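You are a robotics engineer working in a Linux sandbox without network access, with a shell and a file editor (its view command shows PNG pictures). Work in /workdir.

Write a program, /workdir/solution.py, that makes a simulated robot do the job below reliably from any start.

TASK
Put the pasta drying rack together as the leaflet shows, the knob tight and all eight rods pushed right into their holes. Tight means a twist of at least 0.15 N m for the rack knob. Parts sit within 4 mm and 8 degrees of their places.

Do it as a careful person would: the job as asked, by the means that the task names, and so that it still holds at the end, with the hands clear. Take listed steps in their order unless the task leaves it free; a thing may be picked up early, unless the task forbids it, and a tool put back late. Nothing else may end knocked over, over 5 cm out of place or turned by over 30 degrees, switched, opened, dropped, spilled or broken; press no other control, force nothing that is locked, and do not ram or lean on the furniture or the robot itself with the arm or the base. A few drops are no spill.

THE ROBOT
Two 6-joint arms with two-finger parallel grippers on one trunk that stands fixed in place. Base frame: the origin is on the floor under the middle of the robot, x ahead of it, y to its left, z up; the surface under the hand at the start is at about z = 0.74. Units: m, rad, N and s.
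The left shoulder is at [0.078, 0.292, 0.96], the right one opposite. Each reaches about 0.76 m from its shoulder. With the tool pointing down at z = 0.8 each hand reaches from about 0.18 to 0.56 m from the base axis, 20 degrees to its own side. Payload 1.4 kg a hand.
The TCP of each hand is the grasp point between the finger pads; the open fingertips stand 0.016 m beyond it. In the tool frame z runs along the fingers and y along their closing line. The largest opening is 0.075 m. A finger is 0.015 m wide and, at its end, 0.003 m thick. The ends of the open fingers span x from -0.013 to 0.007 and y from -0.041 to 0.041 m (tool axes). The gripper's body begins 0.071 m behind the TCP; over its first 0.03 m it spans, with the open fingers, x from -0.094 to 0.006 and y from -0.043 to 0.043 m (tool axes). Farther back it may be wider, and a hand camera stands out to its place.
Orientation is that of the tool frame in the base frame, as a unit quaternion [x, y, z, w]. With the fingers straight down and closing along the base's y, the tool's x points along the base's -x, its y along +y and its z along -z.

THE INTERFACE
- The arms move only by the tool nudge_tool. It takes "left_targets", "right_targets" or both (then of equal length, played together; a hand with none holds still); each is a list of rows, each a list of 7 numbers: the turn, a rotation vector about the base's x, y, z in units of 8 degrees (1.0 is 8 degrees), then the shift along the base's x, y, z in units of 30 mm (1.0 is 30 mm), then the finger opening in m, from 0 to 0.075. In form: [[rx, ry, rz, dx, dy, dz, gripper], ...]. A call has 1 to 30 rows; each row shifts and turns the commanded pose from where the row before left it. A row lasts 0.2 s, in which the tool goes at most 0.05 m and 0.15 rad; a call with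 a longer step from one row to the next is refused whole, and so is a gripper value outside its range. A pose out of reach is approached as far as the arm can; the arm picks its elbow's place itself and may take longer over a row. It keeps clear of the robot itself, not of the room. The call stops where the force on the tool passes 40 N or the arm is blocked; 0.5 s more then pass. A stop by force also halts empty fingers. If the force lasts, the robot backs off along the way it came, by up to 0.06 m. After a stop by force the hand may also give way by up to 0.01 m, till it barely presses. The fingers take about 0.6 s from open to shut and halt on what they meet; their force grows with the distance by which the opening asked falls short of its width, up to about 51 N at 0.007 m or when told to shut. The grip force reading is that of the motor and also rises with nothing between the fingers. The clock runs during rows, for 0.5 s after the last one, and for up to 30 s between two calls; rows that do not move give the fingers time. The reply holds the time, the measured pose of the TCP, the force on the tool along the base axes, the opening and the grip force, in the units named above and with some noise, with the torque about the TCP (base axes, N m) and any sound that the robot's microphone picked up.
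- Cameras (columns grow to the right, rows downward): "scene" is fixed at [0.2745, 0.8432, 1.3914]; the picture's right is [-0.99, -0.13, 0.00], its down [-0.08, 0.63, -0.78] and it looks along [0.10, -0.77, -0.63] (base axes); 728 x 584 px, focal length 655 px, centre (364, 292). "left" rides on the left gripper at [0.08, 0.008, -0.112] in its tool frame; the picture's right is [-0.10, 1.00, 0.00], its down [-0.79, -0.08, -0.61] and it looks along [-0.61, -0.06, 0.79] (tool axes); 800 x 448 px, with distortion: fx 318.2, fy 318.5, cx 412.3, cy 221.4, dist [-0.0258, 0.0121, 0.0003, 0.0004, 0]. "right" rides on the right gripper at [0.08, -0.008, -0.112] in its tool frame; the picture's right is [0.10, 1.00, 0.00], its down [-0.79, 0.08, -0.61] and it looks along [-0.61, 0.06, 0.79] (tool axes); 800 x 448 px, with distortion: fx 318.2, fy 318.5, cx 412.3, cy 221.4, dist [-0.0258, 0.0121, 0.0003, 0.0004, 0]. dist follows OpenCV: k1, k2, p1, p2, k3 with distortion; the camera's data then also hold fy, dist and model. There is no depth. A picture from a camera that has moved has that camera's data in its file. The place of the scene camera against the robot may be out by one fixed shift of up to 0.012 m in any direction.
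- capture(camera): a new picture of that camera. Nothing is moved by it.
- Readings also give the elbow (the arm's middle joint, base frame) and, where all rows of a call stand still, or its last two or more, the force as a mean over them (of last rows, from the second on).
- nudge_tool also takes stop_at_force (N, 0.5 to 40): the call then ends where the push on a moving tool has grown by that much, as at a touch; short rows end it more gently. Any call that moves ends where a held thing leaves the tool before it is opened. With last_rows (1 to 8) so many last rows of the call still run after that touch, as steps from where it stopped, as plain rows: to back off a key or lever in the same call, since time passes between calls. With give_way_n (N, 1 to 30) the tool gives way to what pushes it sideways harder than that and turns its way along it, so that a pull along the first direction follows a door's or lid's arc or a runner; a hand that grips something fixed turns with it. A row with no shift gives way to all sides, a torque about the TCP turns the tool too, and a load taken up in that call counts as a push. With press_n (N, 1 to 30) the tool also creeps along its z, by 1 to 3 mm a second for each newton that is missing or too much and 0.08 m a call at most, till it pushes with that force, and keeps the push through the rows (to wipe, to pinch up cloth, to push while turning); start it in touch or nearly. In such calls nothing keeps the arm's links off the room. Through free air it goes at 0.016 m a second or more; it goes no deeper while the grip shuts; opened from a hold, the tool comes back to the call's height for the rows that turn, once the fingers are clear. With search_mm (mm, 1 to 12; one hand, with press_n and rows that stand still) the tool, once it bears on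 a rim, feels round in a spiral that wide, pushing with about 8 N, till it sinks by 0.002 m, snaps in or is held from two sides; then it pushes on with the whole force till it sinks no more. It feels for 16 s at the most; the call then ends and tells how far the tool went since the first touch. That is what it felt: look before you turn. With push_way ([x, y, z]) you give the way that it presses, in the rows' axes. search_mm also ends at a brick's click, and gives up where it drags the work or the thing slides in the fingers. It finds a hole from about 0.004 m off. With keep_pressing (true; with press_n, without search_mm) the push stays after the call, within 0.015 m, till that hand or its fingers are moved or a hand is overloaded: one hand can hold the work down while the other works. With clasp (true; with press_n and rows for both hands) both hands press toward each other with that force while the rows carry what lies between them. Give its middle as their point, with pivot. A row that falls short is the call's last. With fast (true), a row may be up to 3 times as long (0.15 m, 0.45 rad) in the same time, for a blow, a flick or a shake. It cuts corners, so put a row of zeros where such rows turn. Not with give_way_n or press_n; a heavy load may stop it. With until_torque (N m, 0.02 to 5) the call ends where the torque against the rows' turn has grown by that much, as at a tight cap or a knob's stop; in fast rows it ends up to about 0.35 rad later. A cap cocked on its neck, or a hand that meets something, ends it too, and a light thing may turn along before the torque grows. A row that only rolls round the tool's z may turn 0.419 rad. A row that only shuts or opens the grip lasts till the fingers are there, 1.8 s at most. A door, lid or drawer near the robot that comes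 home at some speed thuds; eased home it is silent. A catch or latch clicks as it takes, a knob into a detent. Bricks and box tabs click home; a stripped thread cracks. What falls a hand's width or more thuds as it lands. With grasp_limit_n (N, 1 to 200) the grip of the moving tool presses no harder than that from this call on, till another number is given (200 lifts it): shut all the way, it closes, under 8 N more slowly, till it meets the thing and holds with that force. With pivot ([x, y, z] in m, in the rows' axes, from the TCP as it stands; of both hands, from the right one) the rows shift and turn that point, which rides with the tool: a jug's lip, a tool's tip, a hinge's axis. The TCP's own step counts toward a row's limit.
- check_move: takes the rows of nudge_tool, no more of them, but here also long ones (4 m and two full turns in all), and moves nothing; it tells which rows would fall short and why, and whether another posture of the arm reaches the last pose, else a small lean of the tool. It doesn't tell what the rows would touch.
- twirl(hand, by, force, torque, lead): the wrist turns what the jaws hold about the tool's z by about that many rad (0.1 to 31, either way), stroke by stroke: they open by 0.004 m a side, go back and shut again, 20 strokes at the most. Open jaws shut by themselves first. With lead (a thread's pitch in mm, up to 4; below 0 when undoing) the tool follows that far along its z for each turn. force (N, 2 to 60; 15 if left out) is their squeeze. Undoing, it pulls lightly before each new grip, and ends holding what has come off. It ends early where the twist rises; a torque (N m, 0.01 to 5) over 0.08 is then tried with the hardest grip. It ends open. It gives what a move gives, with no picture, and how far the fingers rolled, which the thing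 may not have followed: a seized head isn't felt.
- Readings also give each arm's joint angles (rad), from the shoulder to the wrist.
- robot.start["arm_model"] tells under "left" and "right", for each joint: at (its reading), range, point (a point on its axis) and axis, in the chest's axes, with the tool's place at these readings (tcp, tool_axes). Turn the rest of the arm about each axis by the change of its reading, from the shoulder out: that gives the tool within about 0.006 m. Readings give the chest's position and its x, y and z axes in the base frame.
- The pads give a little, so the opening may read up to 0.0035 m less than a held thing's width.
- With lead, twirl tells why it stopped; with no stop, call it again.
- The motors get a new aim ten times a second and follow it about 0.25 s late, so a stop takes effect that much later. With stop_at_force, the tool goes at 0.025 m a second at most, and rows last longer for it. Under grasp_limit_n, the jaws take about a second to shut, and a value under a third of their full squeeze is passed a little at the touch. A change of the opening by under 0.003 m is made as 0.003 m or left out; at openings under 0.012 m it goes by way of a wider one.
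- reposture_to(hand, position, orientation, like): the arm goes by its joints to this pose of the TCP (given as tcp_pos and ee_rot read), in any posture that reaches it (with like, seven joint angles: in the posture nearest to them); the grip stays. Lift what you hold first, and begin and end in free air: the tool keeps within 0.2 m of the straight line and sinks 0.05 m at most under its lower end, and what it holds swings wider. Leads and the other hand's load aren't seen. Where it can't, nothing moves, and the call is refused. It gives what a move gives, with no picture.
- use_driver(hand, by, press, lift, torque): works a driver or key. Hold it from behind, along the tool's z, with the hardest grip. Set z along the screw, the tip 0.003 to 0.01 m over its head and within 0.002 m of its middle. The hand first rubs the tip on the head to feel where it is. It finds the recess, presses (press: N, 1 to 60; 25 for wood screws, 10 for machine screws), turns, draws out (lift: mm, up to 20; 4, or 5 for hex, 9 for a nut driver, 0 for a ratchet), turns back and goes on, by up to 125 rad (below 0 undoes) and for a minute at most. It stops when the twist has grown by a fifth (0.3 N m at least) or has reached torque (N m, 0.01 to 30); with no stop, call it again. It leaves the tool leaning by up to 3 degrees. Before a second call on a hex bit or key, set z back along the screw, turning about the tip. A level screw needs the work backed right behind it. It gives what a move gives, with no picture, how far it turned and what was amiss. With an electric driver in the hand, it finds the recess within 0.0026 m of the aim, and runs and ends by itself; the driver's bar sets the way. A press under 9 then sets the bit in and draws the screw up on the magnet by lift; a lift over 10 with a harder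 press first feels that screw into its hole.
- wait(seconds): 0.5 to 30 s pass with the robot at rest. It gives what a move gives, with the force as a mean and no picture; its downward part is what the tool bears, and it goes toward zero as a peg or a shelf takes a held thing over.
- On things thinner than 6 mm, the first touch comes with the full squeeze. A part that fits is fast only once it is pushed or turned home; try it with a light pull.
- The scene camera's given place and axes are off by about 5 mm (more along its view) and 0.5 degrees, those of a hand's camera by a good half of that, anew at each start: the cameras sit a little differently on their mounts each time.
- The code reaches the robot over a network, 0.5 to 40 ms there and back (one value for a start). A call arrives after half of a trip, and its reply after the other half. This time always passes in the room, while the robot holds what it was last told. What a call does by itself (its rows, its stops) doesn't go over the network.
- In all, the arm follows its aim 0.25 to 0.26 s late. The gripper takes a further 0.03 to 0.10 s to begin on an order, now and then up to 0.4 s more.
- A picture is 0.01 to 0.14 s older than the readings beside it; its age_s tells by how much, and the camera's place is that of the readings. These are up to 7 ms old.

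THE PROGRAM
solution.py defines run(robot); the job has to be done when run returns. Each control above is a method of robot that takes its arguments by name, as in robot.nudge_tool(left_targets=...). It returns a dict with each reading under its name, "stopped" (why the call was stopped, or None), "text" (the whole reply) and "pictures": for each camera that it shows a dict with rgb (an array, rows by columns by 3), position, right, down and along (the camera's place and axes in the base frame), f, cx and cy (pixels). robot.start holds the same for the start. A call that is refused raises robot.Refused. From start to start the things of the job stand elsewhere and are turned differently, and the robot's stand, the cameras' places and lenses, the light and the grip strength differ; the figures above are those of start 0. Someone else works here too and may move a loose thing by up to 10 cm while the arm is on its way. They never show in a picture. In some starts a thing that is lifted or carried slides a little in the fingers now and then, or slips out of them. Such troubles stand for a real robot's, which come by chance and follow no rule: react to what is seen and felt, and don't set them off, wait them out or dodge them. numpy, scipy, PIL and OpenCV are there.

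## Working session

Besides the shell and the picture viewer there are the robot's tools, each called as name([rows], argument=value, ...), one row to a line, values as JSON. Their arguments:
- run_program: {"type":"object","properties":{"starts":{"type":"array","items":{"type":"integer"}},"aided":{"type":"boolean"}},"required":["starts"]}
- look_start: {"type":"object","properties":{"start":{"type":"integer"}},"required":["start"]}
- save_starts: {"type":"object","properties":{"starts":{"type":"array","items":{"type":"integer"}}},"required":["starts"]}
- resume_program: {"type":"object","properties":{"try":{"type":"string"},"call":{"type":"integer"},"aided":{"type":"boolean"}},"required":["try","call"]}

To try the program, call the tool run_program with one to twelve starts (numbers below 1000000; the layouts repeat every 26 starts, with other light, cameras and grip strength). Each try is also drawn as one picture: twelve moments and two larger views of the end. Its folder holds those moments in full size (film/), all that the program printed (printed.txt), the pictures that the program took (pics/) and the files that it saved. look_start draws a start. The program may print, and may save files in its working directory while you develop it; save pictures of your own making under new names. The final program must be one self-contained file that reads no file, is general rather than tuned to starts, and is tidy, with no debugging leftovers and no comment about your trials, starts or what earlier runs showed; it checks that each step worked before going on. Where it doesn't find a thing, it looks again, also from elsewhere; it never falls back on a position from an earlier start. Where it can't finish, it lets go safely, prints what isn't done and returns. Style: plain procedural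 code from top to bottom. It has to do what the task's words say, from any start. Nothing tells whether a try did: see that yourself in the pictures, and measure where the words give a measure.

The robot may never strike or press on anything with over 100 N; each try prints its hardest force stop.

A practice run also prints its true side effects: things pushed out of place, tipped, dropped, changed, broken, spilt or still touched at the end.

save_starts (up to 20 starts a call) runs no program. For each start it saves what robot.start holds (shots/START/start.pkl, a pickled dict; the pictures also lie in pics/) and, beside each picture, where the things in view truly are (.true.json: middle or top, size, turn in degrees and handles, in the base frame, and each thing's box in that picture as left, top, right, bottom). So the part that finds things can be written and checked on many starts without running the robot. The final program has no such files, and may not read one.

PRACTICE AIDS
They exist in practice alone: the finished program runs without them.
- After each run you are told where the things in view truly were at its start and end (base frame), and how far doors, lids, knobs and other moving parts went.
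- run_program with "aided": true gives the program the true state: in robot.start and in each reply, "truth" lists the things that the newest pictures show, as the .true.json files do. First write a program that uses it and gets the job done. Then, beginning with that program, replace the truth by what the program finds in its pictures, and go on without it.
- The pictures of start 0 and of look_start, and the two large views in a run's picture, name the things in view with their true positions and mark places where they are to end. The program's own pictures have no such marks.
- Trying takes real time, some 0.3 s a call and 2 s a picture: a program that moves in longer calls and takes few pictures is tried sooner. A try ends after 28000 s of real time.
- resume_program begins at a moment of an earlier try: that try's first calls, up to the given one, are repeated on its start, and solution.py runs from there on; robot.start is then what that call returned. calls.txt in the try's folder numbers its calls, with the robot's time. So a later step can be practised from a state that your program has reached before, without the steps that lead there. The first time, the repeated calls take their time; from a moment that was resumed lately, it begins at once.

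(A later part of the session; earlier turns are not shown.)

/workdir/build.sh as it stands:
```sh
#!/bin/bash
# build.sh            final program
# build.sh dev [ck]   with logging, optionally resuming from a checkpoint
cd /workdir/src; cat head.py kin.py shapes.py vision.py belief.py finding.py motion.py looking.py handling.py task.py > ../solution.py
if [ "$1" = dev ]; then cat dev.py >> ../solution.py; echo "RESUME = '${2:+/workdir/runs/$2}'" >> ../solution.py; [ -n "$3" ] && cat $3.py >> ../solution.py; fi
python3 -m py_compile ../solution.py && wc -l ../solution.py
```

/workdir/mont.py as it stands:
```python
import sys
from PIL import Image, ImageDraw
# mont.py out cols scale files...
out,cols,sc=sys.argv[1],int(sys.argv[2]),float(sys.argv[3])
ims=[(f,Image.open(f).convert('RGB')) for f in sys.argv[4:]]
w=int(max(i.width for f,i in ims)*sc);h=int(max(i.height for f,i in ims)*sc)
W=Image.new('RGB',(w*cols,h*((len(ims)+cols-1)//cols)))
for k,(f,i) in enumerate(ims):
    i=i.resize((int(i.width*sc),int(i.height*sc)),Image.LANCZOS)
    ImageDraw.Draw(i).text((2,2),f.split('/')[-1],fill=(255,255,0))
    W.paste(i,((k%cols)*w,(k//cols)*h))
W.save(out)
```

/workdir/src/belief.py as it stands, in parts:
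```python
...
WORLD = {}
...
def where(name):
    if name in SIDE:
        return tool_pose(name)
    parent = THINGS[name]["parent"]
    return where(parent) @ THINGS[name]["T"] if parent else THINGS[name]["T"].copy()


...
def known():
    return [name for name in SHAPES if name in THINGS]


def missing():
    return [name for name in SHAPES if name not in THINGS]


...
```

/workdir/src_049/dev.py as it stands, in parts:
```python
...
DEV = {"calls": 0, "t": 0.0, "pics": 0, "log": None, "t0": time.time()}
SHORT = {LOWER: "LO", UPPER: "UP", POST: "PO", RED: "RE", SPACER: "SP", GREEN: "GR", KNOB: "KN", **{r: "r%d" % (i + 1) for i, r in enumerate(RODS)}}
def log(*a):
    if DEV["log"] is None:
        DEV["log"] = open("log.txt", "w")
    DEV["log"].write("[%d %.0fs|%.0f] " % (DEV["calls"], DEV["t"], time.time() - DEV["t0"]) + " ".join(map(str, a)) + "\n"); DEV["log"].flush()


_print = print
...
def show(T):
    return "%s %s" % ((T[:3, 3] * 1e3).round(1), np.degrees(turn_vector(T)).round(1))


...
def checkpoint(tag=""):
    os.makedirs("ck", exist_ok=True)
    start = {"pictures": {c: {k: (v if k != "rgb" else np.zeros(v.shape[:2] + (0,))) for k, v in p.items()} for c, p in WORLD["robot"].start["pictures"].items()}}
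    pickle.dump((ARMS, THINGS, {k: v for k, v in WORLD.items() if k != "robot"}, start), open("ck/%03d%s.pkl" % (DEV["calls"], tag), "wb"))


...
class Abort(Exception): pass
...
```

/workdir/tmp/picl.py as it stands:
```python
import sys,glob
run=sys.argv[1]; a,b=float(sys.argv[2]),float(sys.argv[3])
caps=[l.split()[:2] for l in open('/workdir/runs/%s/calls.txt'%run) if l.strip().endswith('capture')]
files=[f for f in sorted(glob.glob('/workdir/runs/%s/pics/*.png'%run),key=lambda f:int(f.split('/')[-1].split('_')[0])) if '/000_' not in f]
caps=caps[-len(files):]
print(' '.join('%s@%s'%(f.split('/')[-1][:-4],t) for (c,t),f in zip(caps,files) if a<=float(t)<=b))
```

View /workdir/tmp/m218.png

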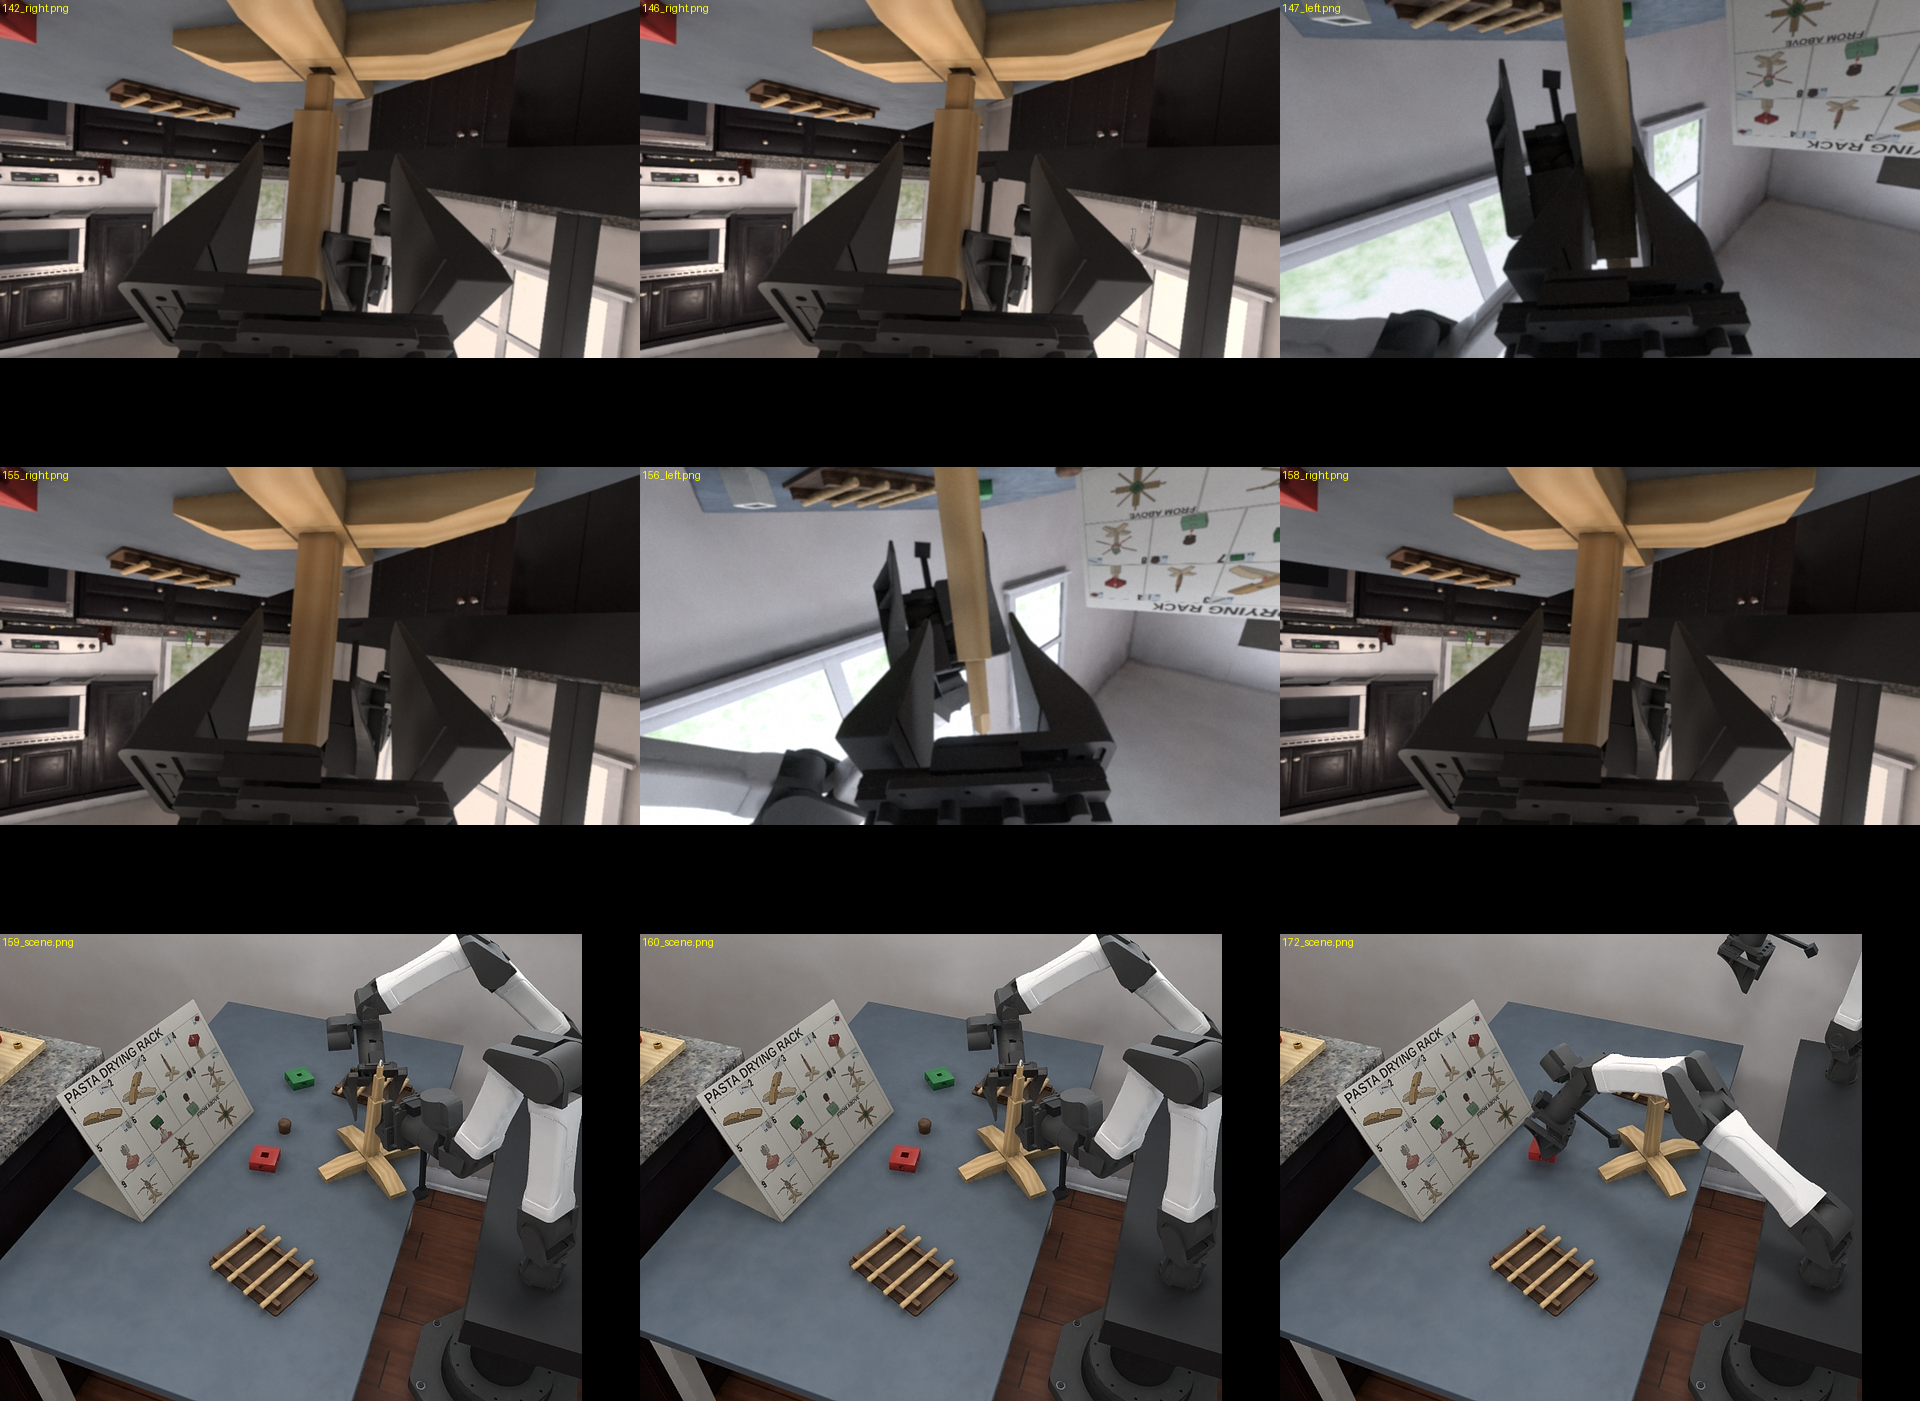

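run_program(starts=[220,221,222,223,224,225,226,227,228,230,232,233])

```text
start 220: the program ran to its end; ended at 826 s after 563 calls; force stops 0; side effects: none; picture: runs/052_start220/film.png
truly, at the start (base frame, m): lower foot bar middle [0.48, -0.113, 0.754], turned -98.0 degrees; upper foot bar middle [0.599, -0.006, 0.754], turned 72.0 degrees; rack post middle [0.418, 0.157, 0.753], turned -91.0 degrees; red hub middle [0.33, 0.02, 0.752], turned 40.0 degrees; white spacer middle [0.304, -0.168, 0.757], turned -70.0 degrees; green hub middle [0.39, -0.281, 0.752], turned -7.0 degrees; drying rod middle [0.341, 0.278, 0.759], turned -87.0 degrees; drying rod middle [0.383, 0.28, 0.759], turned -87.0 degrees; drying rod middle [0.425, 0.282, 0.759], turned -87.0 degrees; drying rod middle [0.467, 0.285, 0.759], turned -87.0 degrees; drying rod middle [0.325, -0.412, 0.759], turned -119.0 degrees; drying rod middle [0.361, -0.433, 0.759], turned -119.0 degrees; drying rod middle [0.399, -0.454, 0.759], turned -119.0 degrees; drying rod middle [0.435, -0.475, 0.759], turned -119.0 degrees; rack knob middle [0.609, -0.242, 0.756], turned 164.0 degrees; rod rest middle [0.404, 0.281, 0.75], turned -87.0 degrees
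truly, at the end (base frame, m): lower foot bar middle [0.416, 0.029, 0.754], turned -43.0 degrees; upper foot bar middle [0.416, 0.029, 0.754], turned 47.0 degrees; rack post middle [0.416, 0.029, 0.876], turned -44.0 degrees; red hub middle [0.416, 0.029, 0.93], turned 46.0 degrees; white spacer middle [0.416, 0.029, 0.959], turned 45.0 degrees; green hub middle [0.416, 0.029, 0.988], turned 90.0 degrees; drying rod middle [0.359, -0.029, 0.926], turned 45.0 degrees; drying rod middle [0.472, -0.029, 0.926], turned 134.0 degrees; drying rod middle [0.497, 0.026, 0.984], turned 178.0 degrees; drying rod middle [0.415, 0.11, 0.985], turned -90.0 degrees; drying rod middle [0.357, 0.084, 0.926], turned 137.0 degrees; drying rod middle [0.472, 0.087, 0.926], turned 46.0 degrees; drying rod middle [0.335, 0.027, 0.984], turned -179.0 degrees; drying rod middle [0.416, -0.052, 0.985], turned -89.0 degrees; rack knob middle [0.416, 0.029, 1.016], turned -118.0 degrees; rod rest middle [0.38, -0.444, 0.75], turned -119.0 degrees
Setback: the red hub is not where it was
The rack is together, its knob tight and its eight rods home.

start 221: the program ran to its end; ended at 895 s after 623 calls; force stops 0; side effects: none; picture: runs/052_start221/film.png
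truly, at the start (base frame, m): lower foot bar middle [0.579, 0.06, 0.754], turned -106.0 degrees; upper foot bar middle [0.436, 0.053, 0.754], turned -97.0 degrees; rack post middle [0.576, 0.31, 0.753], turned -93.0 degrees; red hub middle [0.498, -0.159, 0.752], turned -91.0 degrees; white spacer middle [0.719, 0.118, 0.757], turned -144.0 degrees; green hub middle [0.699, -0.118, 0.752], turned 96.0 degrees; drying rod middle [0.453, 0.454, 0.759], turned -95.0 degrees; drying rod middle [0.495, 0.45, 0.759], turned -95.0 degrees; drying rod middle [0.538, 0.446, 0.759], turned -95.0 degrees; drying rod middle [0.58, 0.443, 0.759], turned -95.0 degrees; drying rod middle [0.426, -0.282, 0.759], turned -90.0 degrees; drying rod middle [0.468, -0.282, 0.759], turned -90.0 degrees; drying rod middle [0.511, -0.282, 0.759], turned -90.0 degrees; drying rod middle [0.553, -0.282, 0.759], turned -90.0 degrees; rack knob middle [0.692, 0.039, 0.756], turned -5.0 degrees; rod rest middle [0.489, -0.282, 0.75], turned -90.0 degrees
truly, at the end (base frame, m): lower foot bar middle [0.48, 0.017, 0.754], turned -45.0 degrees; upper foot bar middle [0.48, 0.017, 0.754], turned 46.0 degrees; rack post middle [0.48, 0.017, 0.876], turned -45.0 degrees; red hub middle [0.48, 0.017, 0.93], turned 45.0 degrees; white spacer middle [0.48, 0.017, 0.959], turned -45.0 degrees; green hub middle [0.48, 0.017, 0.988], turned -178.0 degrees; drying rod middle [0.42, -0.038, 0.926], turned -138.0 degrees; drying rod middle [0.535, -0.042, 0.926], turned -47.0 degrees; drying rod middle [0.561, 0.017, 0.985], turned 0.0 degrees; drying rod middle [0.478, 0.098, 0.985], turned 91.0 degrees; drying rod middle [0.538, 0.073, 0.926], turned 44.0 degrees; drying rod middle [0.422, 0.073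, 0.926], turned 136.0 degrees; drying rod middle [0.399, 0.016, 0.984], turned 180.0 degrees; drying rod middle [0.482, -0.064, 0.984], turned -89.0 degrees; rack knob middle [0.48, 0.017, 1.016], turned 53.0 degrees; rod rest middle [0.518, 0.448, 0.75], turned -95.0 degrees
The rack is together, its knob tight and its eight rods home.

start 222: the program ran to its end; ended at 847 s after 576 calls; force stops 0; side effects: none; picture: runs/052_start222/film.png
truly, at the start (base frame, m): lower foot bar middle [0.572, -0.025, 0.754], turned 42.0 degrees; upper foot bar middle [0.298, -0.006, 0.754], turned -90.0 degrees; rack post middle [0.416, 0.242, 0.753], turned -86.0 degrees; red hub middle [0.405, -0.008, 0.752], turned 150.0 degrees; white spacer middle [0.415, -0.086, 0.757], turned -160.0 degrees; green hub middle [0.406, 0.153, 0.752], turned -173.0 degrees; drying rod middle [0.37, 0.373, 0.759], turned -79.0 degrees; drying rod middle [0.411, 0.381, 0.759], turned -79.0 degrees; drying rod middle [0.453, 0.389, 0.759], turned -79.0 degrees; drying rod middle [0.494, 0.396, 0.759], turned -79.0 degrees; drying rod middle [0.366, -0.321, 0.759], turned -113.0 degrees; drying rod middle [0.405, -0.337, 0.759], turned -113.0 degrees; drying rod middle [0.444, -0.354, 0.759], turned -113.0 degrees; drying rod middle [0.483, -0.37, 0.759], turned -113.0 degrees; rack knob middle [0.585, -0.177, 0.756], turned -104.0 degrees; rod rest middle [0.432, 0.385, 0.75], turned -79.0 degrees
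truly, at the end (base frame, m): lower foot bar middle [0.446, 0.014, 0.754], turned 136.0 degrees; upper foot bar middle [0.446, 0.014, 0.754], turned 46.0 degrees; rack post middle [0.446, 0.014, 0.876], turned -44.0 degrees; red hub middle [0.446, 0.014, 0.93], turned -134.0 degrees; white spacer middle [0.445, 0.014, 0.959], turned -135.0 degrees; green hub middle [0.446, 0.014, 0.988], turned -89.0 degrees; drying rod middle [0.501, -0.045, 0.926], turned -47.0 degrees; drying rod middle [0.387, -0.042, 0.926], turned -136.0 degrees; drying rod middle [0.527, 0.016, 0.984], turned 1.0 degrees; drying rod middle [0.446, 0.095, 0.985], turned 90.0 degrees; drying rod middle [0.502, 0.072, 0.926], turned 46.0 degrees; drying rod middle [0.387, 0.07, 0.926], turned 137.0 degrees; drying rod middle [0.365, 0.015, 0.984], turned 179.0 degrees; drying rod middle [0.446, -0.067, 0.985], turned -90.0 degrees; rack knob middle [0.446, 0.014, 1.016], turned -29.0 degrees; rod rest middle [0.429, 0.384, 0.75], turned -80.0 degrees
The rack is together, its knob tight and its eight rods home.

start 223: the program ran to its end; ended at 891 s after 634 calls; force stops 0; side effects: none; picture: runs/052_start223/film.png
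truly, at the start (base frame, m): lower foot bar middle [0.605, 0.135, 0.754], turned 91.0 degrees; upper foot bar middle [0.439, 0.11, 0.754], turned 89.0 degrees; rack post middle [0.529, 0.311, 0.753], turned -90.0 degrees; red hub middle [0.61, -0.177, 0.752], turned -115.0 degrees; white spacer middle [0.691, 0.167, 0.757], turned 135.0 degrees; green hub middle [0.53, -0.039, 0.752], turned -70.0 degrees; drying rod middle [0.421, 0.469, 0.759], turned -112.0 degrees; drying rod middle [0.46, 0.454, 0.759], turned -112.0 degrees; drying rod middle [0.5, 0.438, 0.759], turned -112.0 degrees; drying rod middle [0.539, 0.422, 0.759], turned -112.0 degrees; drying rod middle [0.374, -0.213, 0.759], turned -113.0 degrees; drying rod middle [0.413, -0.229, 0.759], turned -113.0 degrees; drying rod middle [0.452, -0.246, 0.759], turned -113.0 degrees; drying rod middle [0.491, -0.262, 0.759], turned -113.0 degrees; rack knob middle [0.723, -0.114, 0.756], turned 63.0 degrees; rod rest middle [0.48, 0.446, 0.75], turned -112.0 degrees
truly, at the end (base frame, m): lower foot bar middle [0.404, 0.009, 0.754], turned -44.0 degrees; upper foot bar middle [0.404, 0.009, 0.754], turned -133.0 degrees; rack post middle [0.404, 0.009, 0.876], turned -45.0 degrees; red hub middle [0.404, 0.009, 0.93], turned -45.0 degrees; white spacer middle [0.404, 0.009, 0.959], turned -135.0 degrees; green hub middle [0.403, 0.009, 0.988], turned 1.0 degrees; drying rod middle [0.349, -0.051, 0.926], turned -132.0 degrees; drying rod middle [0.459, -0.05, 0.926], turned -47.0 degrees; drying rod middle [0.484, 0.007, 0.984], turned -2.0 degrees; drying rod middle [0.402, 0.09, 0.985], turned 91.0 degrees; drying rod middle [0.461, 0.066, 0.926], turned 45.0 degrees; drying rod middle [0.346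, 0.065, 0.926], turned 136.0 degrees; drying rod middle [0.323, 0.009, 0.984], turned -180.0 degrees; drying rod middle [0.404, -0.072, 0.985], turned -90.0 degrees; rack knob middle [0.404, 0.009, 1.016], turned 139.0 degrees; rod rest middle [0.477, 0.447, 0.75], turned -112.0 degrees
The rack is together, its knob tight and its eight rods home.

start 224: the program ran to its end; ended at 865 s after 576 calls; force stops 0; side effects: none; picture: runs/052_start224/film.png
truly, at the start (base frame, m): lower foot bar middle [0.593, 0.043, 0.754], turned 102.0 degrees; upper foot bar middle [0.485, 0.029, 0.754], turned -77.0 degrees; rack post middle [0.412, 0.236, 0.753], turned -85.0 degrees; red hub middle [0.36, -0.18, 0.752], turned 100.0 degrees; white spacer middle [0.516, -0.193, 0.757], turned 5.0 degrees; green hub middle [0.654, -0.308, 0.752], turned -74.0 degrees; drying rod middle [0.384, 0.341, 0.759], turned -56.0 degrees; drying rod middle [0.419, 0.365, 0.759], turned -56.0 degrees; drying rod middle [0.454, 0.389, 0.759], turned -56.0 degrees; drying rod middle [0.489, 0.412, 0.759], turned -56.0 degrees; drying rod middle [0.346, -0.379, 0.759], turned -73.0 degrees; drying rod middle [0.386, -0.366, 0.759], turned -73.0 degrees; drying rod middle [0.427, -0.354, 0.759], turned -73.0 degrees; drying rod middle [0.468, -0.342, 0.759], turned -73.0 degrees; rack knob middle [0.516, -0.129, 0.756], turned -74.0 degrees; rod rest middle [0.436, 0.377, 0.75], turned -56.0 degrees
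truly, at the end (base frame, m): lower foot bar middle [0.358, 0.014, 0.754], turned -133.0 degrees; upper foot bar middle [0.358, 0.014, 0.754], turned 137.0 degrees; rack post middle [0.358, 0.014, 0.876], turned -44.0 degrees; red hub middle [0.358, 0.015, 0.93], turned 136.0 degrees; white spacer middle [0.358, 0.015, 0.959], turned 136.0 degrees; green hub middle [0.358, 0.015, 0.988], turned 1.0 degrees; drying rod middle [0.301, -0.043, 0.926], turned 45.0 degrees; drying rod middle [0.416, -0.042, 0.926], turned 135.0 degrees; drying rod middle [0.439, 0.014, 0.984], turned 179.0 degrees; drying rod middle [0.356, 0.096, 0.984], turned -89.0 degrees; drying rod middle [0.415, 0.073, 0.926], turned -135.0 degrees; drying rod middle [0.3, 0.072, 0.926], turned -45.0 degrees; drying rod middle [0.277, 0.011, 0.984], turned 3.0 degrees; drying rod middle [0.359, -0.066, 0.985], turned 91.0 degrees; rack knob middle [0.358, 0.014, 1.016], turned 4.0 degrees; rod rest middle [0.405, -0.36, 0.75], turned -73.0 degrees
Setback: the upper foot bar is not where it was
The rack is together, its knob tight and its eight rods home.

start 225: the program ran to its end; ended at 2310 s after 1086 calls; force stops 0; side effects: none; picture: runs/052_start225/film.png
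truly, at the start (base frame, m): lower foot bar middle [0.443, -0.143, 0.754], turned -164.0 degrees; upper foot bar middle [0.276, -0.059, 0.754], turned 91.0 degrees; rack post middle [0.461, 0.118, 0.753], turned -80.0 degrees; red hub middle [0.335, -0.281, 0.752], turned -11.0 degrees; white spacer middle [0.592, -0.363, 0.757], turned -1.0 degrees; green hub middle [0.402, -0.029, 0.752], turned -64.0 degrees; drying rod middle [0.424, 0.301, 0.759], turned -104.0 degrees; drying rod middle [0.465, 0.291, 0.759], turned -104.0 degrees; drying rod middle [0.506, 0.28, 0.759], turned -104.0 degrees; drying rod middle [0.547, 0.27, 0.759], turned -104.0 degrees; drying rod middle [0.355, -0.426, 0.759], turned -105.0 degrees; drying rod middle [0.396, -0.437, 0.759], turned -105.0 degrees; drying rod middle [0.437, -0.448, 0.759], turned -105.0 degrees; drying rod middle [0.477, -0.46, 0.759], turned -105.0 degrees; rack knob middle [0.563, -0.25, 0.756], turned 68.0 degrees; rod rest middle [0.416, -0.443, 0.75], turned -105.0 degrees
truly, at the end (base frame, m): lower foot bar middle [0.443, -0.143, 0.754], turned -164.0 degrees; upper foot bar middle [0.276, -0.059, 0.754], turned 91.0 degrees; rack post middle [0.461, 0.118, 0.753], turned -80.0 degrees; red hub middle [0.335, -0.281, 0.752], turned -11.0 degrees; white spacer middle [0.592, -0.363, 0.757], turned -1.0 degrees; green hub middle [0.402, -0.029, 0.752], turned -64.0 degrees; drying rod middle [0.424, 0.301, 0.759], turned -104.0 degrees; drying rod middle [0.465, 0.291, 0.759], turned -104.0 degrees; drying rod middle [0.506, 0.28, 0.759], turned -104.0 degrees; drying rod middle [0.547, 0.27, 0.759], turned -104.0 degrees; drying rod middle [0.355, -0.426, 0.759], turned -105.0 degrees; drying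 rod middle [0.396, -0.437, 0.759], turned -105.0 degrees; drying rod middle [0.437, -0.448, 0.759], turned -105.0 degrees; drying rod middle [0.477, -0.46, 0.759], turned -105.0 degrees; rack knob middle [0.563, -0.25, 0.756], turned 68.0 degrees; rod rest middle [0.416, -0.443, 0.75], turned -105.0 degrees
5, drying rod 6, drying rod 7, drying rod 8
Setback: not found: drying rod 5, drying rod 6, drying rod 7, drying rod 8
Setback: not found: drying rod 5, drying rod 6, drying rod 7, drying rod 8
Setback: not found: drying rod 5, drying rod 6, drying rod 7, drying rod 8
Setback: not found: drying rod 5, drying rod 6, drying rod 7, drying rod 8
Setback: not found: drying rod 5, drying rod 6, drying rod 7, drying rod 8
Setback: not found: drying rod 5, drying rod 6, drying rod 7, drying rod 8
Setback: not found: drying rod 5, drying rod 6, drying rod 7, drying rod 8
Setback: not found: drying rod 5, drying rod 6, drying rod 7, drying rod 8
Setback: not found: drying rod 5, drying rod 6, drying rod 7, drying rod 8
Setback: not found: drying rod 5, drying rod 6, drying rod 7, drying rod 8
Setback: not found: drying rod 5, drying rod 6, drying rod 7, drying rod 8
Setback: not found: drying rod 5, drying rod 6, drying rod 7, drying rod 8
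Setback: not found: drying rod 5, drying rod 6, drying rod 7, drying rod 8
Setback: not found: drying rod 5, drying rod 6, drying rod 7, drying rod 8
Setback: not found: drying rod 5, drying rod 6, drying rod 7, drying rod 8
Setback: not found: drying rod 5, drying rod 6, drying rod 7, drying rod 8
Setback: not found: drying rod 5, drying rod 6, drying rod 7, drying rod 8
Setback: not found: drying rod 5, drying rod 6, drying rod 7, drying rod 8
Setback: not found: drying rod 5, drying rod 6, drying rod 7, drying rod 8
Setback: not found: drying rod 5, drying rod 6, drying rod 7, drying rod 8
Setback: not found: drying rod 5, drying rod 6, drying rod 7, drying rod 8
Setback: not found: drying rod 5, drying rod 6, drying rod 7, drying rod 8
Setback: not found: drying rod 5, drying rod 6, drying rod 7, drying rod 8
Setback: not found: drying rod 5, drying rod 6, drying rod 7, drying rod 8
Setback: not found: drying rod 5, drying rod 6, drying rod 7, drying rod 8
Setback: not found: drying rod 5, drying rod 6, drying rod 7, drying rod 8
Setback: not found: drying rod 5, drying rod 6, drying rod 7, drying rod 8
Setback: not found: drying rod 5, drying rod 6, drying rod 7, drying rod 8
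Setback: not found: drying rod 5, drying rod 6, drying rod 7, drying rod 8
Not done: the lower foot bar is not in place; the upper foot bar is not in place; the rack post is not in place; the red hub is not in place; the white spacer is not in place; the green hub is not in place; the rack knob is not in place; the knob is not tight; 8 rods are not home

start 226: the program ran to its end; ended at 838 s after 574 calls; force stops 0; side effects: none; picture: runs/052_start226/film.png
truly, at the start (base frame, m): lower foot bar middle [0.458, -0.119, 0.754], turned -97.0 degrees; upper foot bar middle [0.324, -0.029, 0.754], turned 78.0 degrees; rack post middle [0.475, 0.14, 0.753], turned -84.0 degrees; red hub middle [0.365, -0.268, 0.752], turned -111.0 degrees; white spacer middle [0.594, 0.046, 0.757], turned 154.0 degrees; green hub middle [0.57, -0.115, 0.752], turned -177.0 degrees; drying rod middle [0.339, 0.276, 0.759], turned -97.0 degrees; drying rod middle [0.381, 0.271, 0.759], turned -97.0 degrees; drying rod middle [0.424, 0.266, 0.759], turned -97.0 degrees; drying rod middle [0.465, 0.261, 0.759], turned -97.0 degrees; drying rod middle [0.336, -0.402, 0.759], turned -127.0 degrees; drying rod middle [0.37, -0.427, 0.759], turned -127.0 degrees; drying rod middle [0.404, -0.452, 0.759], turned -127.0 degrees; drying rod middle [0.438, -0.477, 0.759], turned -127.0 degrees; rack knob middle [0.639, -0.073, 0.756], turned 83.0 degrees; rod rest middle [0.387, -0.44, 0.75], turned -127.0 degrees
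truly, at the end (base frame, m): lower foot bar middle [0.417, -0.006, 0.754], turned -46.0 degrees; upper foot bar middle [0.417, -0.006, 0.754], turned -135.0 degrees; rack post middle [0.417, -0.006, 0.876], turned -46.0 degrees; red hub middle [0.417, -0.006, 0.93], turned -47.0 degrees; white spacer middle [0.417, -0.006, 0.959], turned -137.0 degrees; green hub middle [0.417, -0.006, 0.988], turned -90.0 degrees; drying rod middle [0.416, 0.075, 0.985], turned -89.0 degrees; drying rod middle [0.356, -0.06, 0.926], turned -139.0 degrees; drying rod middle [0.47, -0.067, 0.926], turned -50.0 degrees; drying rod middle [0.498, -0.008, 0.984], turned -2.0 degrees; drying rod middle [0.475, 0.05, 0.926], turned 44.0 degrees; drying rod middle [0.361, 0.052, 0.926], turned 134.0 degrees; drying rod middle [0.336, -0.008, 0.984], turned -178.0 degrees; drying rod middle [0.417, -0.087, 0.985], turned -90.0 degrees; rack knob middle [0.417, -0.006, 1.016], turned 149.0 degrees; rod rest middle [0.385, -0.438, 0.75], turned -127.0 degrees
The rack is together, its knob tight and its eight rods home.

start 227: the program ran to its end; ended at 926 s after 628 calls; force stops 0; side effects: none; picture: runs/052_start227/film.png
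truly, at the start (base frame, m): lower foot bar middle [0.549, -0.093, 0.754], turned 81.0 degrees; upper foot bar middle [0.451, -0.161, 0.754], turned 88.0 degrees; rack post middle [0.581, 0.138, 0.753], turned -86.0 degrees; red hub middle [0.618, -0.286, 0.752], turned 136.0 degrees; white spacer middle [0.786, -0.263, 0.757], turned 11.0 degrees; green hub middle [0.738, -0.4, 0.752], turned 8.0 degrees; drying rod middle [0.418, 0.249, 0.759], turned -73.0 degrees; drying rod middle [0.458, 0.261, 0.759], turned -73.0 degrees; drying rod middle [0.499, 0.273, 0.759], turned -73.0 degrees; drying rod middle [0.54, 0.286, 0.759], turned -73.0 degrees; drying rod middle [0.439, -0.48, 0.759], turned -75.0 degrees; drying rod middle [0.48, -0.469, 0.759], turned -75.0 degrees; drying rod middle [0.521, -0.458, 0.759], turned -75.0 degrees; drying rod middle [0.561, -0.447, 0.759], turned -75.0 degrees; rack knob middle [0.656, -0.127, 0.756], turned 34.0 degrees; rod rest middle [0.5, -0.463, 0.75], turned -75.0 degrees
truly, at the end (base frame, m): lower foot bar middle [0.434, 0.018, 0.754], turned 136.0 degrees; upper foot bar middle [0.434, 0.018, 0.754], turned 47.0 degrees; rack post middle [0.434, 0.018, 0.876], turned -44.0 degrees; red hub middle [0.434, 0.018, 0.93], turned -44.0 degrees; white spacer middle [0.434, 0.018, 0.959], turned -135.0 degrees; green hub middle [0.434, 0.018, 0.988], turned 90.0 degrees; drying rod middle [0.377, -0.039, 0.926], turned 45.0 degrees; drying rod middle [0.491, -0.039, 0.926], turned 135.0 degrees; drying rod middle [0.515, 0.017, 0.984], turned 179.0 degrees; drying rod middle [0.433, 0.099, 0.985], turned -89.0 degrees; drying rod middle [0.489, 0.078, 0.926], turned -132.0 degrees; drying rod middle [0.375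, 0.074, 0.926], turned -43.0 degrees; drying rod middle [0.353, 0.016, 0.984], turned 2.0 degrees; drying rod middle [0.434, -0.063, 0.985], turned 90.0 degrees; rack knob middle [0.434, 0.018, 1.016], turned 110.0 degrees; rod rest middle [0.499, -0.463, 0.75], turned -75.0 degrees
Setback: the lower foot bar is not where it was
The rack is together, its knob tight and its eight rods home.

start 228: the program ran to its end; ended at 832 s after 571 calls; force stops 0; side effects: none; picture: runs/052_start228/film.png
truly, at the start (base frame, m): lower foot bar middle [0.665, -0.015, 0.754], turned 112.0 degrees; upper foot bar middle [0.462, 0.018, 0.754], turned -27.0 degrees; rack post middle [0.478, 0.21, 0.753], turned -93.0 degrees; red hub middle [0.39, -0.151, 0.752], turned 152.0 degrees; white spacer middle [0.328, -0.239, 0.757], turned -63.0 degrees; green hub middle [0.541, -0.134, 0.752], turned 30.0 degrees; drying rod middle [0.423, 0.378, 0.759], turned -115.0 degrees; drying rod middle [0.461, 0.36, 0.759], turned -115.0 degrees; drying rod middle [0.5, 0.341, 0.759], turned -115.0 degrees; drying rod middle [0.538, 0.323, 0.759], turned -115.0 degrees; drying rod middle [0.438, -0.272, 0.759], turned -127.0 degrees; drying rod middle [0.472, -0.298, 0.759], turned -127.0 degrees; drying rod middle [0.506, -0.324, 0.759], turned -127.0 degrees; drying rod middle [0.539, -0.349, 0.759], turned -127.0 degrees; rack knob middle [0.691, -0.218, 0.756], turned 159.0 degrees; rod rest middle [0.489, -0.311, 0.75], turned -127.0 degrees
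truly, at the end (base frame, m): lower foot bar middle [0.433, 0.024, 0.754], turned -43.0 degrees; upper foot bar middle [0.433, 0.024, 0.754], turned 47.0 degrees; rack post middle [0.433, 0.024, 0.876], turned -44.0 degrees; red hub middle [0.433, 0.024, 0.93], turned -134.0 degrees; white spacer middle [0.433, 0.024, 0.959], turned 46.0 degrees; green hub middle [0.433, 0.024, 0.988], turned 91.0 degrees; drying rod middle [0.375, -0.033, 0.926], turned -136.0 degrees; drying rod middle [0.489, -0.034, 0.926], turned -46.0 degrees; drying rod middle [0.514, 0.022, 0.984], turned -2.0 degrees; drying rod middle [0.431, 0.105, 0.985], turned 91.0 degrees; drying rod middle [0.488, 0.083, 0.926], turned 46.0 degrees; drying rod middle [0.374, 0.079, 0.926], turned 137.0 degrees; drying rod middle [0.352, 0.021, 0.984], turned -178.0 degrees; drying rod middle [0.434, -0.057, 0.984], turned -89.0 degrees; rack knob middle [0.433, 0.024, 1.016], turned -125.0 degrees; rod rest middle [0.481, 0.35, 0.75], turned -115.0 degrees
The rack is together, its knob tight and its eight rods home.

start 230: the program ran to its end; ended at 986 s after 632 calls; force stops 0; side effects: none; picture: runs/052_start230/film.png
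truly, at the start (base frame, m): lower foot bar middle [0.382, -0.125, 0.754], turned -91.0 degrees; upper foot bar middle [0.297, -0.181, 0.754], turned -92.0 degrees; rack post middle [0.419, 0.08, 0.753], turned -81.0 degrees; red hub middle [0.473, -0.2, 0.752], turned -154.0 degrees; white spacer middle [0.576, -0.396, 0.757], turned 179.0 degrees; green hub middle [0.385, -0.323, 0.752], turned 129.0 degrees; drying rod middle [0.367, 0.28, 0.759], turned -86.0 degrees; drying rod middle [0.409, 0.282, 0.759], turned -86.0 degrees; drying rod middle [0.452, 0.285, 0.759], turned -86.0 degrees; drying rod middle [0.494, 0.287, 0.759], turned -86.0 degrees; drying rod middle [0.304, -0.507, 0.759], turned -64.0 degrees; drying rod middle [0.342, -0.489, 0.759], turned -64.0 degrees; drying rod middle [0.381, -0.47, 0.759], turned -64.0 degrees; drying rod middle [0.418, -0.452, 0.759], turned -64.0 degrees; rack knob middle [0.568, -0.326, 0.756], turned -90.0 degrees; rod rest middle [0.361, -0.479, 0.75], turned -64.0 degrees
truly, at the end (base frame, m): lower foot bar middle [0.408, 0.018, 0.754], turned 46.0 degrees; upper foot bar middle [0.408, 0.018, 0.754], turned -43.0 degrees; rack post middle [0.408, 0.018, 0.876], turned -43.0 degrees; red hub middle [0.408, 0.018, 0.93], turned -43.0 degrees; white spacer middle [0.408, 0.018, 0.959], turned -43.0 degrees; green hub middle [0.408, 0.018, 0.988], turned -177.0 degrees; drying rod middle [0.352, -0.04, 0.926], turned 46.0 degrees; drying rod middle [0.466, -0.038, 0.926], turned 136.0 degrees; drying rod middle [0.489, 0.021, 0.984], turned -178.0 degrees; drying rod middle [0.403, 0.099, 0.985], turned -87.0 degrees; drying rod middle [0.461, 0.079, 0.926], turned -131.0 degrees; drying rod middle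 [0.327, 0.013, 0.984], turned 4.0 degrees; drying rod middle [0.347, 0.072, 0.926], turned -41.0 degrees; drying rod middle [0.412, -0.062, 0.985], turned 93.0 degrees; rack knob middle [0.408, 0.018, 1.016], turned 4.0 degrees; rod rest middle [0.359, -0.48, 0.75], turned -64.0 degrees
Setback: the drying rod 6 is not where it was
The rack is together, its knob tight and its eight rods home.

start 232: the program ran to its end; ended at 898 s after 607 calls; force stops 0; side effects: none; picture: runs/052_start232/film.png
truly, at the start (base frame, m): lower foot bar middle [0.528, -0.076, 0.754], turned -94.0 degrees; upper foot bar middle [0.374, -0.028, 0.754], turned 77.0 degrees; rack post middle [0.541, 0.159, 0.753], turned -94.0 degrees; red hub middle [0.694, -0.395, 0.752], turned -115.0 degrees; white spacer middle [0.487, 0.076, 0.757], turned -6.0 degrees; green hub middle [0.647, -0.06, 0.752], turned 20.0 degrees; drying rod middle [0.471, 0.331, 0.759], turned -107.0 degrees; drying rod middle [0.511, 0.319, 0.759], turned -107.0 degrees; drying rod middle [0.552, 0.307, 0.759], turned -107.0 degrees; drying rod middle [0.593, 0.295, 0.759], turned -107.0 degrees; drying rod middle [0.397, -0.317, 0.759], turned -89.0 degrees; drying rod middle [0.439, -0.317, 0.759], turned -89.0 degrees; drying rod middle [0.482, -0.316, 0.759], turned -89.0 degrees; drying rod middle [0.524, -0.316, 0.759], turned -89.0 degrees; rack knob middle [0.673, -0.21, 0.756], turned -159.0 degrees; rod rest middle [0.461, -0.316, 0.75], turned -89.0 degrees
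truly, at the end (base frame, m): lower foot bar middle [0.424, 0.017, 0.754], turned -43.0 degrees; upper foot bar middle [0.424, 0.017, 0.754], turned -133.0 degrees; rack post middle [0.424, 0.017, 0.876], turned -44.0 degrees; red hub middle [0.424, 0.017, 0.93], turned 46.0 degrees; white spacer middle [0.424, 0.017, 0.959], turned 46.0 degrees; green hub middle [0.424, 0.017, 0.988], turned 91.0 degrees; drying rod middle [0.365, -0.039, 0.926], turned -138.0 degrees; drying rod middle [0.484, -0.038, 0.926], turned -42.0 degrees; drying rod middle [0.505, 0.019, 0.984], turned 2.0 degrees; drying rod middle [0.423, 0.098, 0.985], turned 91.0 degrees; drying rod middle [0.479, 0.076, 0.926], turned -133.0 degrees; drying rod middle [0.364, 0.072, 0.926], turned -42.0 degrees; drying rod middle [0.343, 0.019, 0.984], turned -2.0 degrees; drying rod middle [0.424, -0.064, 0.984], turned 90.0 degrees; rack knob middle [0.424, 0.017, 1.016], turned -64.0 degrees; rod rest middle [0.459, -0.316, 0.75], turned -90.0 degrees
The rack is together, its knob tight and its eight rods home.

start 233: the program ran to its end; ended at 846 s after 573 calls; force stops 0; side effects: none; picture: runs/052_start233/film.png
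truly, at the start (base frame, m): lower foot bar middle [0.424, 0.06, 0.754], turned 105.0 degrees; upper foot bar middle [0.316, 0.084, 0.754], turned -84.0 degrees; rack post middle [0.436, 0.281, 0.753], turned -100.0 degrees; red hub middle [0.312, -0.103, 0.752], turned -165.0 degrees; white spacer middle [0.521, -0.074, 0.757], turned 42.0 degrees; green hub middle [0.583, 0.09, 0.752], turned -125.0 degrees; drying rod middle [0.351, 0.465, 0.759], turned -80.0 degrees; drying rod middle [0.392, 0.471, 0.759], turned -80.0 degrees; drying rod middle [0.434, 0.479, 0.759], turned -80.0 degrees; drying rod middle [0.476, 0.486, 0.759], turned -80.0 degrees; drying rod middle [0.354, -0.225, 0.759], turned -94.0 degrees; drying rod middle [0.396, -0.228, 0.759], turned -94.0 degrees; drying rod middle [0.439, -0.231, 0.759], turned -94.0 degrees; drying rod middle [0.481, -0.234, 0.759], turned -94.0 degrees; rack knob middle [0.554, -0.164, 0.756], turned -89.0 degrees; rod rest middle [0.417, -0.23, 0.75], turned -94.0 degrees
truly, at the end (base frame, m): lower foot bar middle [0.411, -0.004, 0.754], turned -43.0 degrees; upper foot bar middle [0.412, -0.004, 0.754], turned 47.0 degrees; rack post middle [0.412, -0.004, 0.876], turned -44.0 degrees; red hub middle [0.411, -0.004, 0.93], turned -44.0 degrees; white spacer middle [0.411, -0.004, 0.959], turned 136.0 degrees; green hub middle [0.411, -0.003, 0.988], turned 0.0 degrees; drying rod middle [0.353, -0.06, 0.926], turned -137.0 degrees; drying rod middle [0.467, -0.062, 0.926], turned -47.0 degrees; drying rod middle [0.492, -0.006, 0.984], turned -3.0 degrees; drying rod middle [0.411, 0.077, 0.985], turned 90.0 degrees; drying rod middle [0.468, 0.054, 0.926], turned 46.0 degrees; drying rod middle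 [0.353, 0.053, 0.926], turned 135.0 degrees; drying rod middle [0.33, -0.006, 0.984], turned -178.0 degrees; drying rod middle [0.411, -0.084, 0.984], turned -90.0 degrees; rack knob middle [0.412, -0.004, 1.016], turned -18.0 degrees; rod rest middle [0.413, 0.475, 0.75], turned -80.0 degrees
The rack is together, its knob tight and its eight rods home.
```

```bash
cd /workdir; python3 tmp/picl.py 052_start225 0 75; cd runs/052_start225/pics; python3 /workdir/mont.py /workdir/tmp/m225.png 3 0.8 $(ls *.png | grep -v "^000_[lr]" | sort -n | head -9)
```

```text
003_left@8.5 006_right@15.2 007_scene@19.4 009_left@24.1 012_right@28.3 013_scene@30.2 016_left@35.2 018_right@39.9 019_scene@42.5 023_left@48.1 027_right@54.1 028_scene@55.7 032_left@61.0 036_right@67.1 037_scene@69.0 041_left@74.5
```

View /workdir/tmp/m225.png

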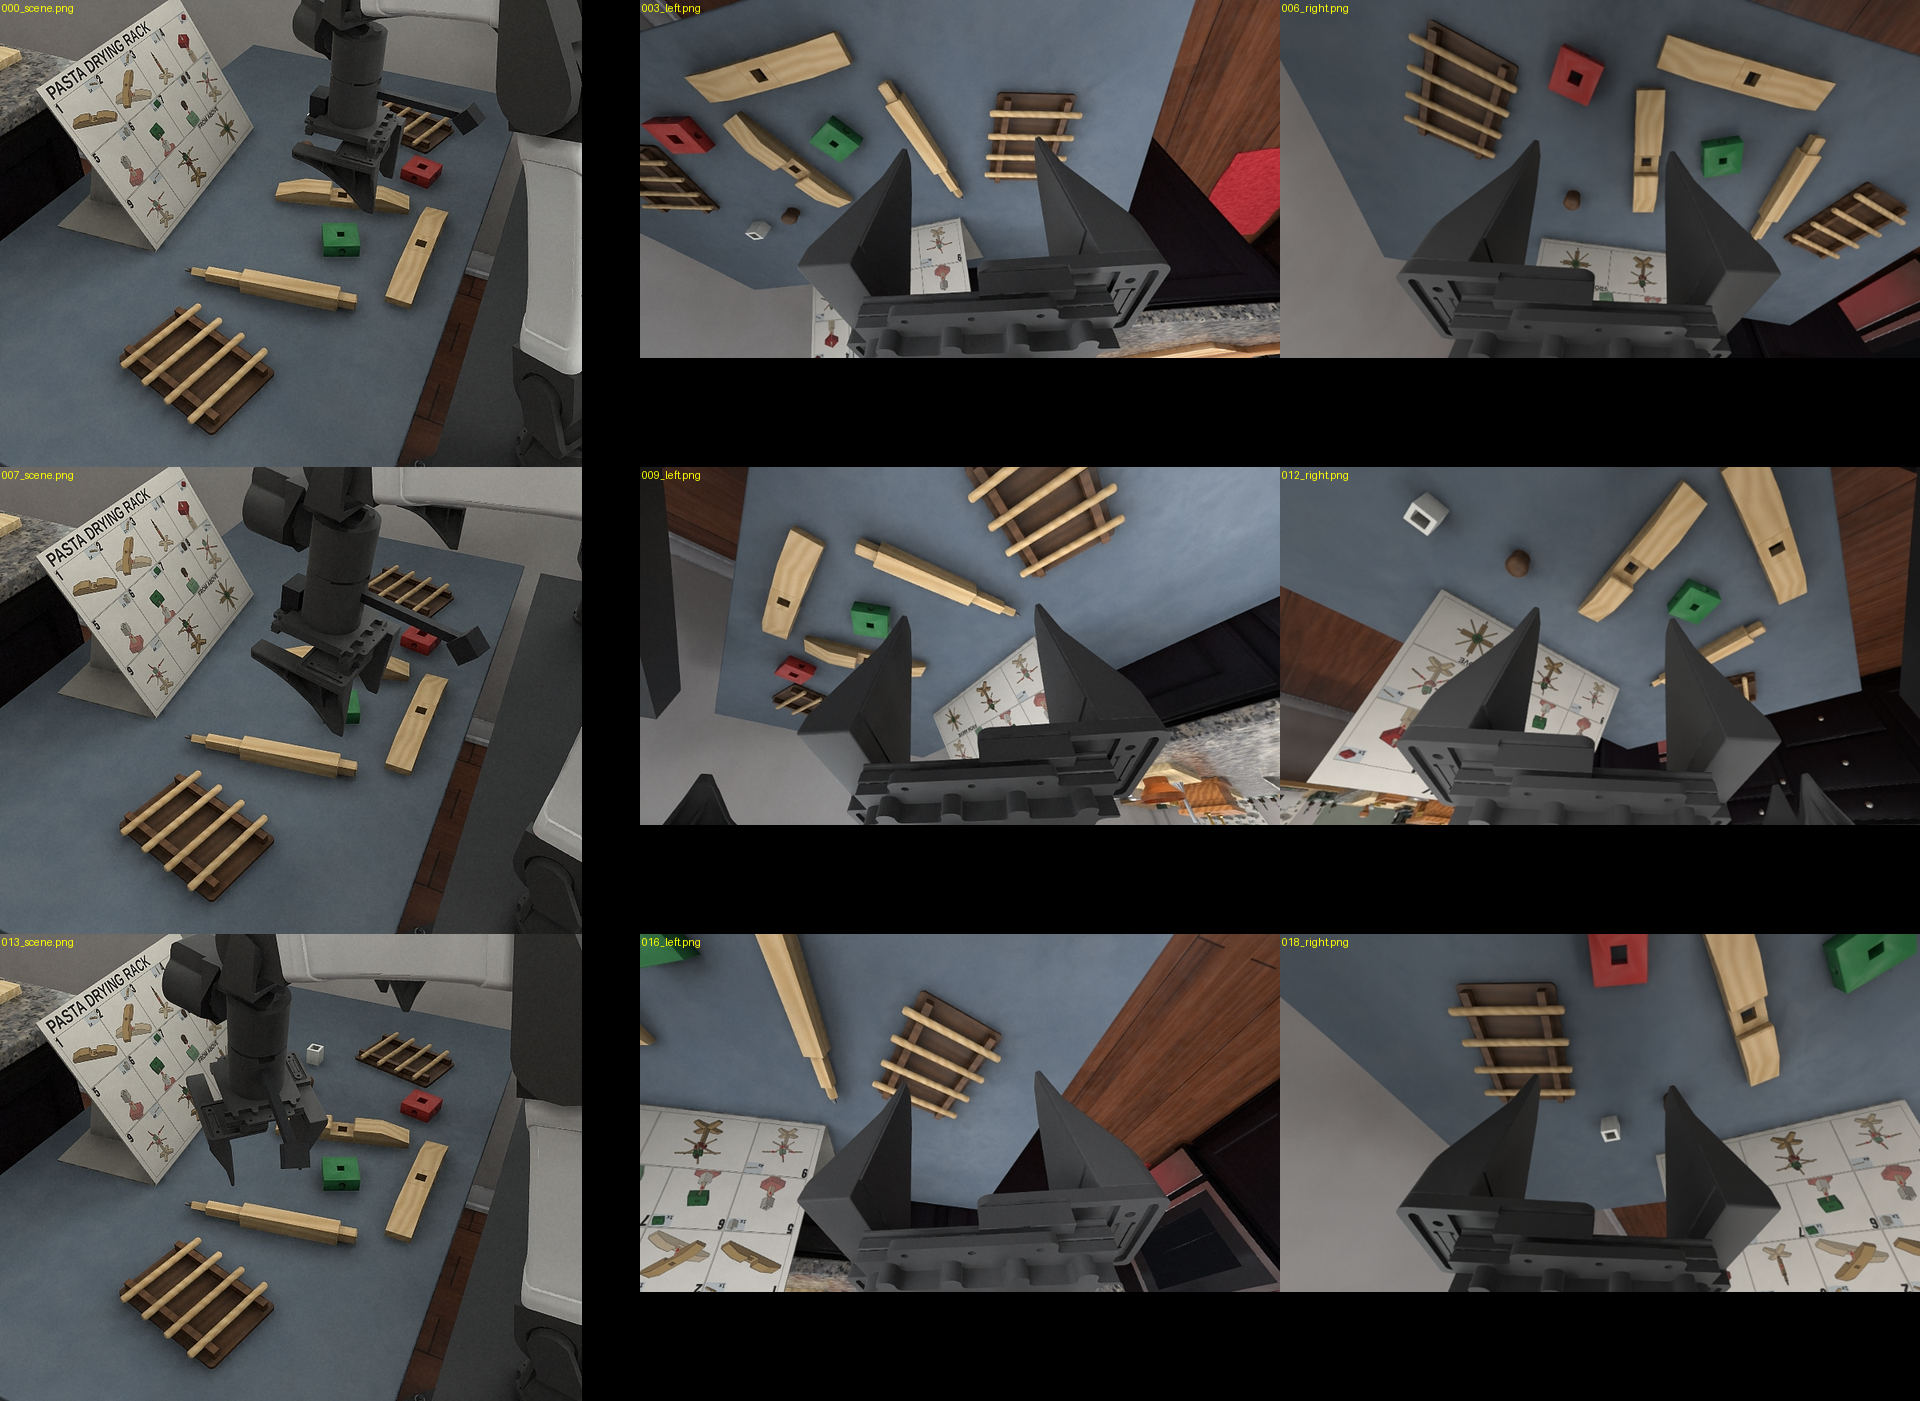

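```bash
cd /workdir; cat > src/x6.py <<'E'

_survey = survey
def survey():
    try: _survey()
    finally:
        checkpoint(); log("RESTS", [show(r) for r in WORLD["rests"]], {SHORT[n]: show(where(n)) for n in known()})
        for n in known(): _print(SHORT[n], (1e3 * where(n)[:3, 3]).round(0), end=" ")
        _print("missing", missing(), "calls", DEV["calls"]); raise Abort()
E
./build.sh dev "" x6
```

```text
2870 ../solution.py
```

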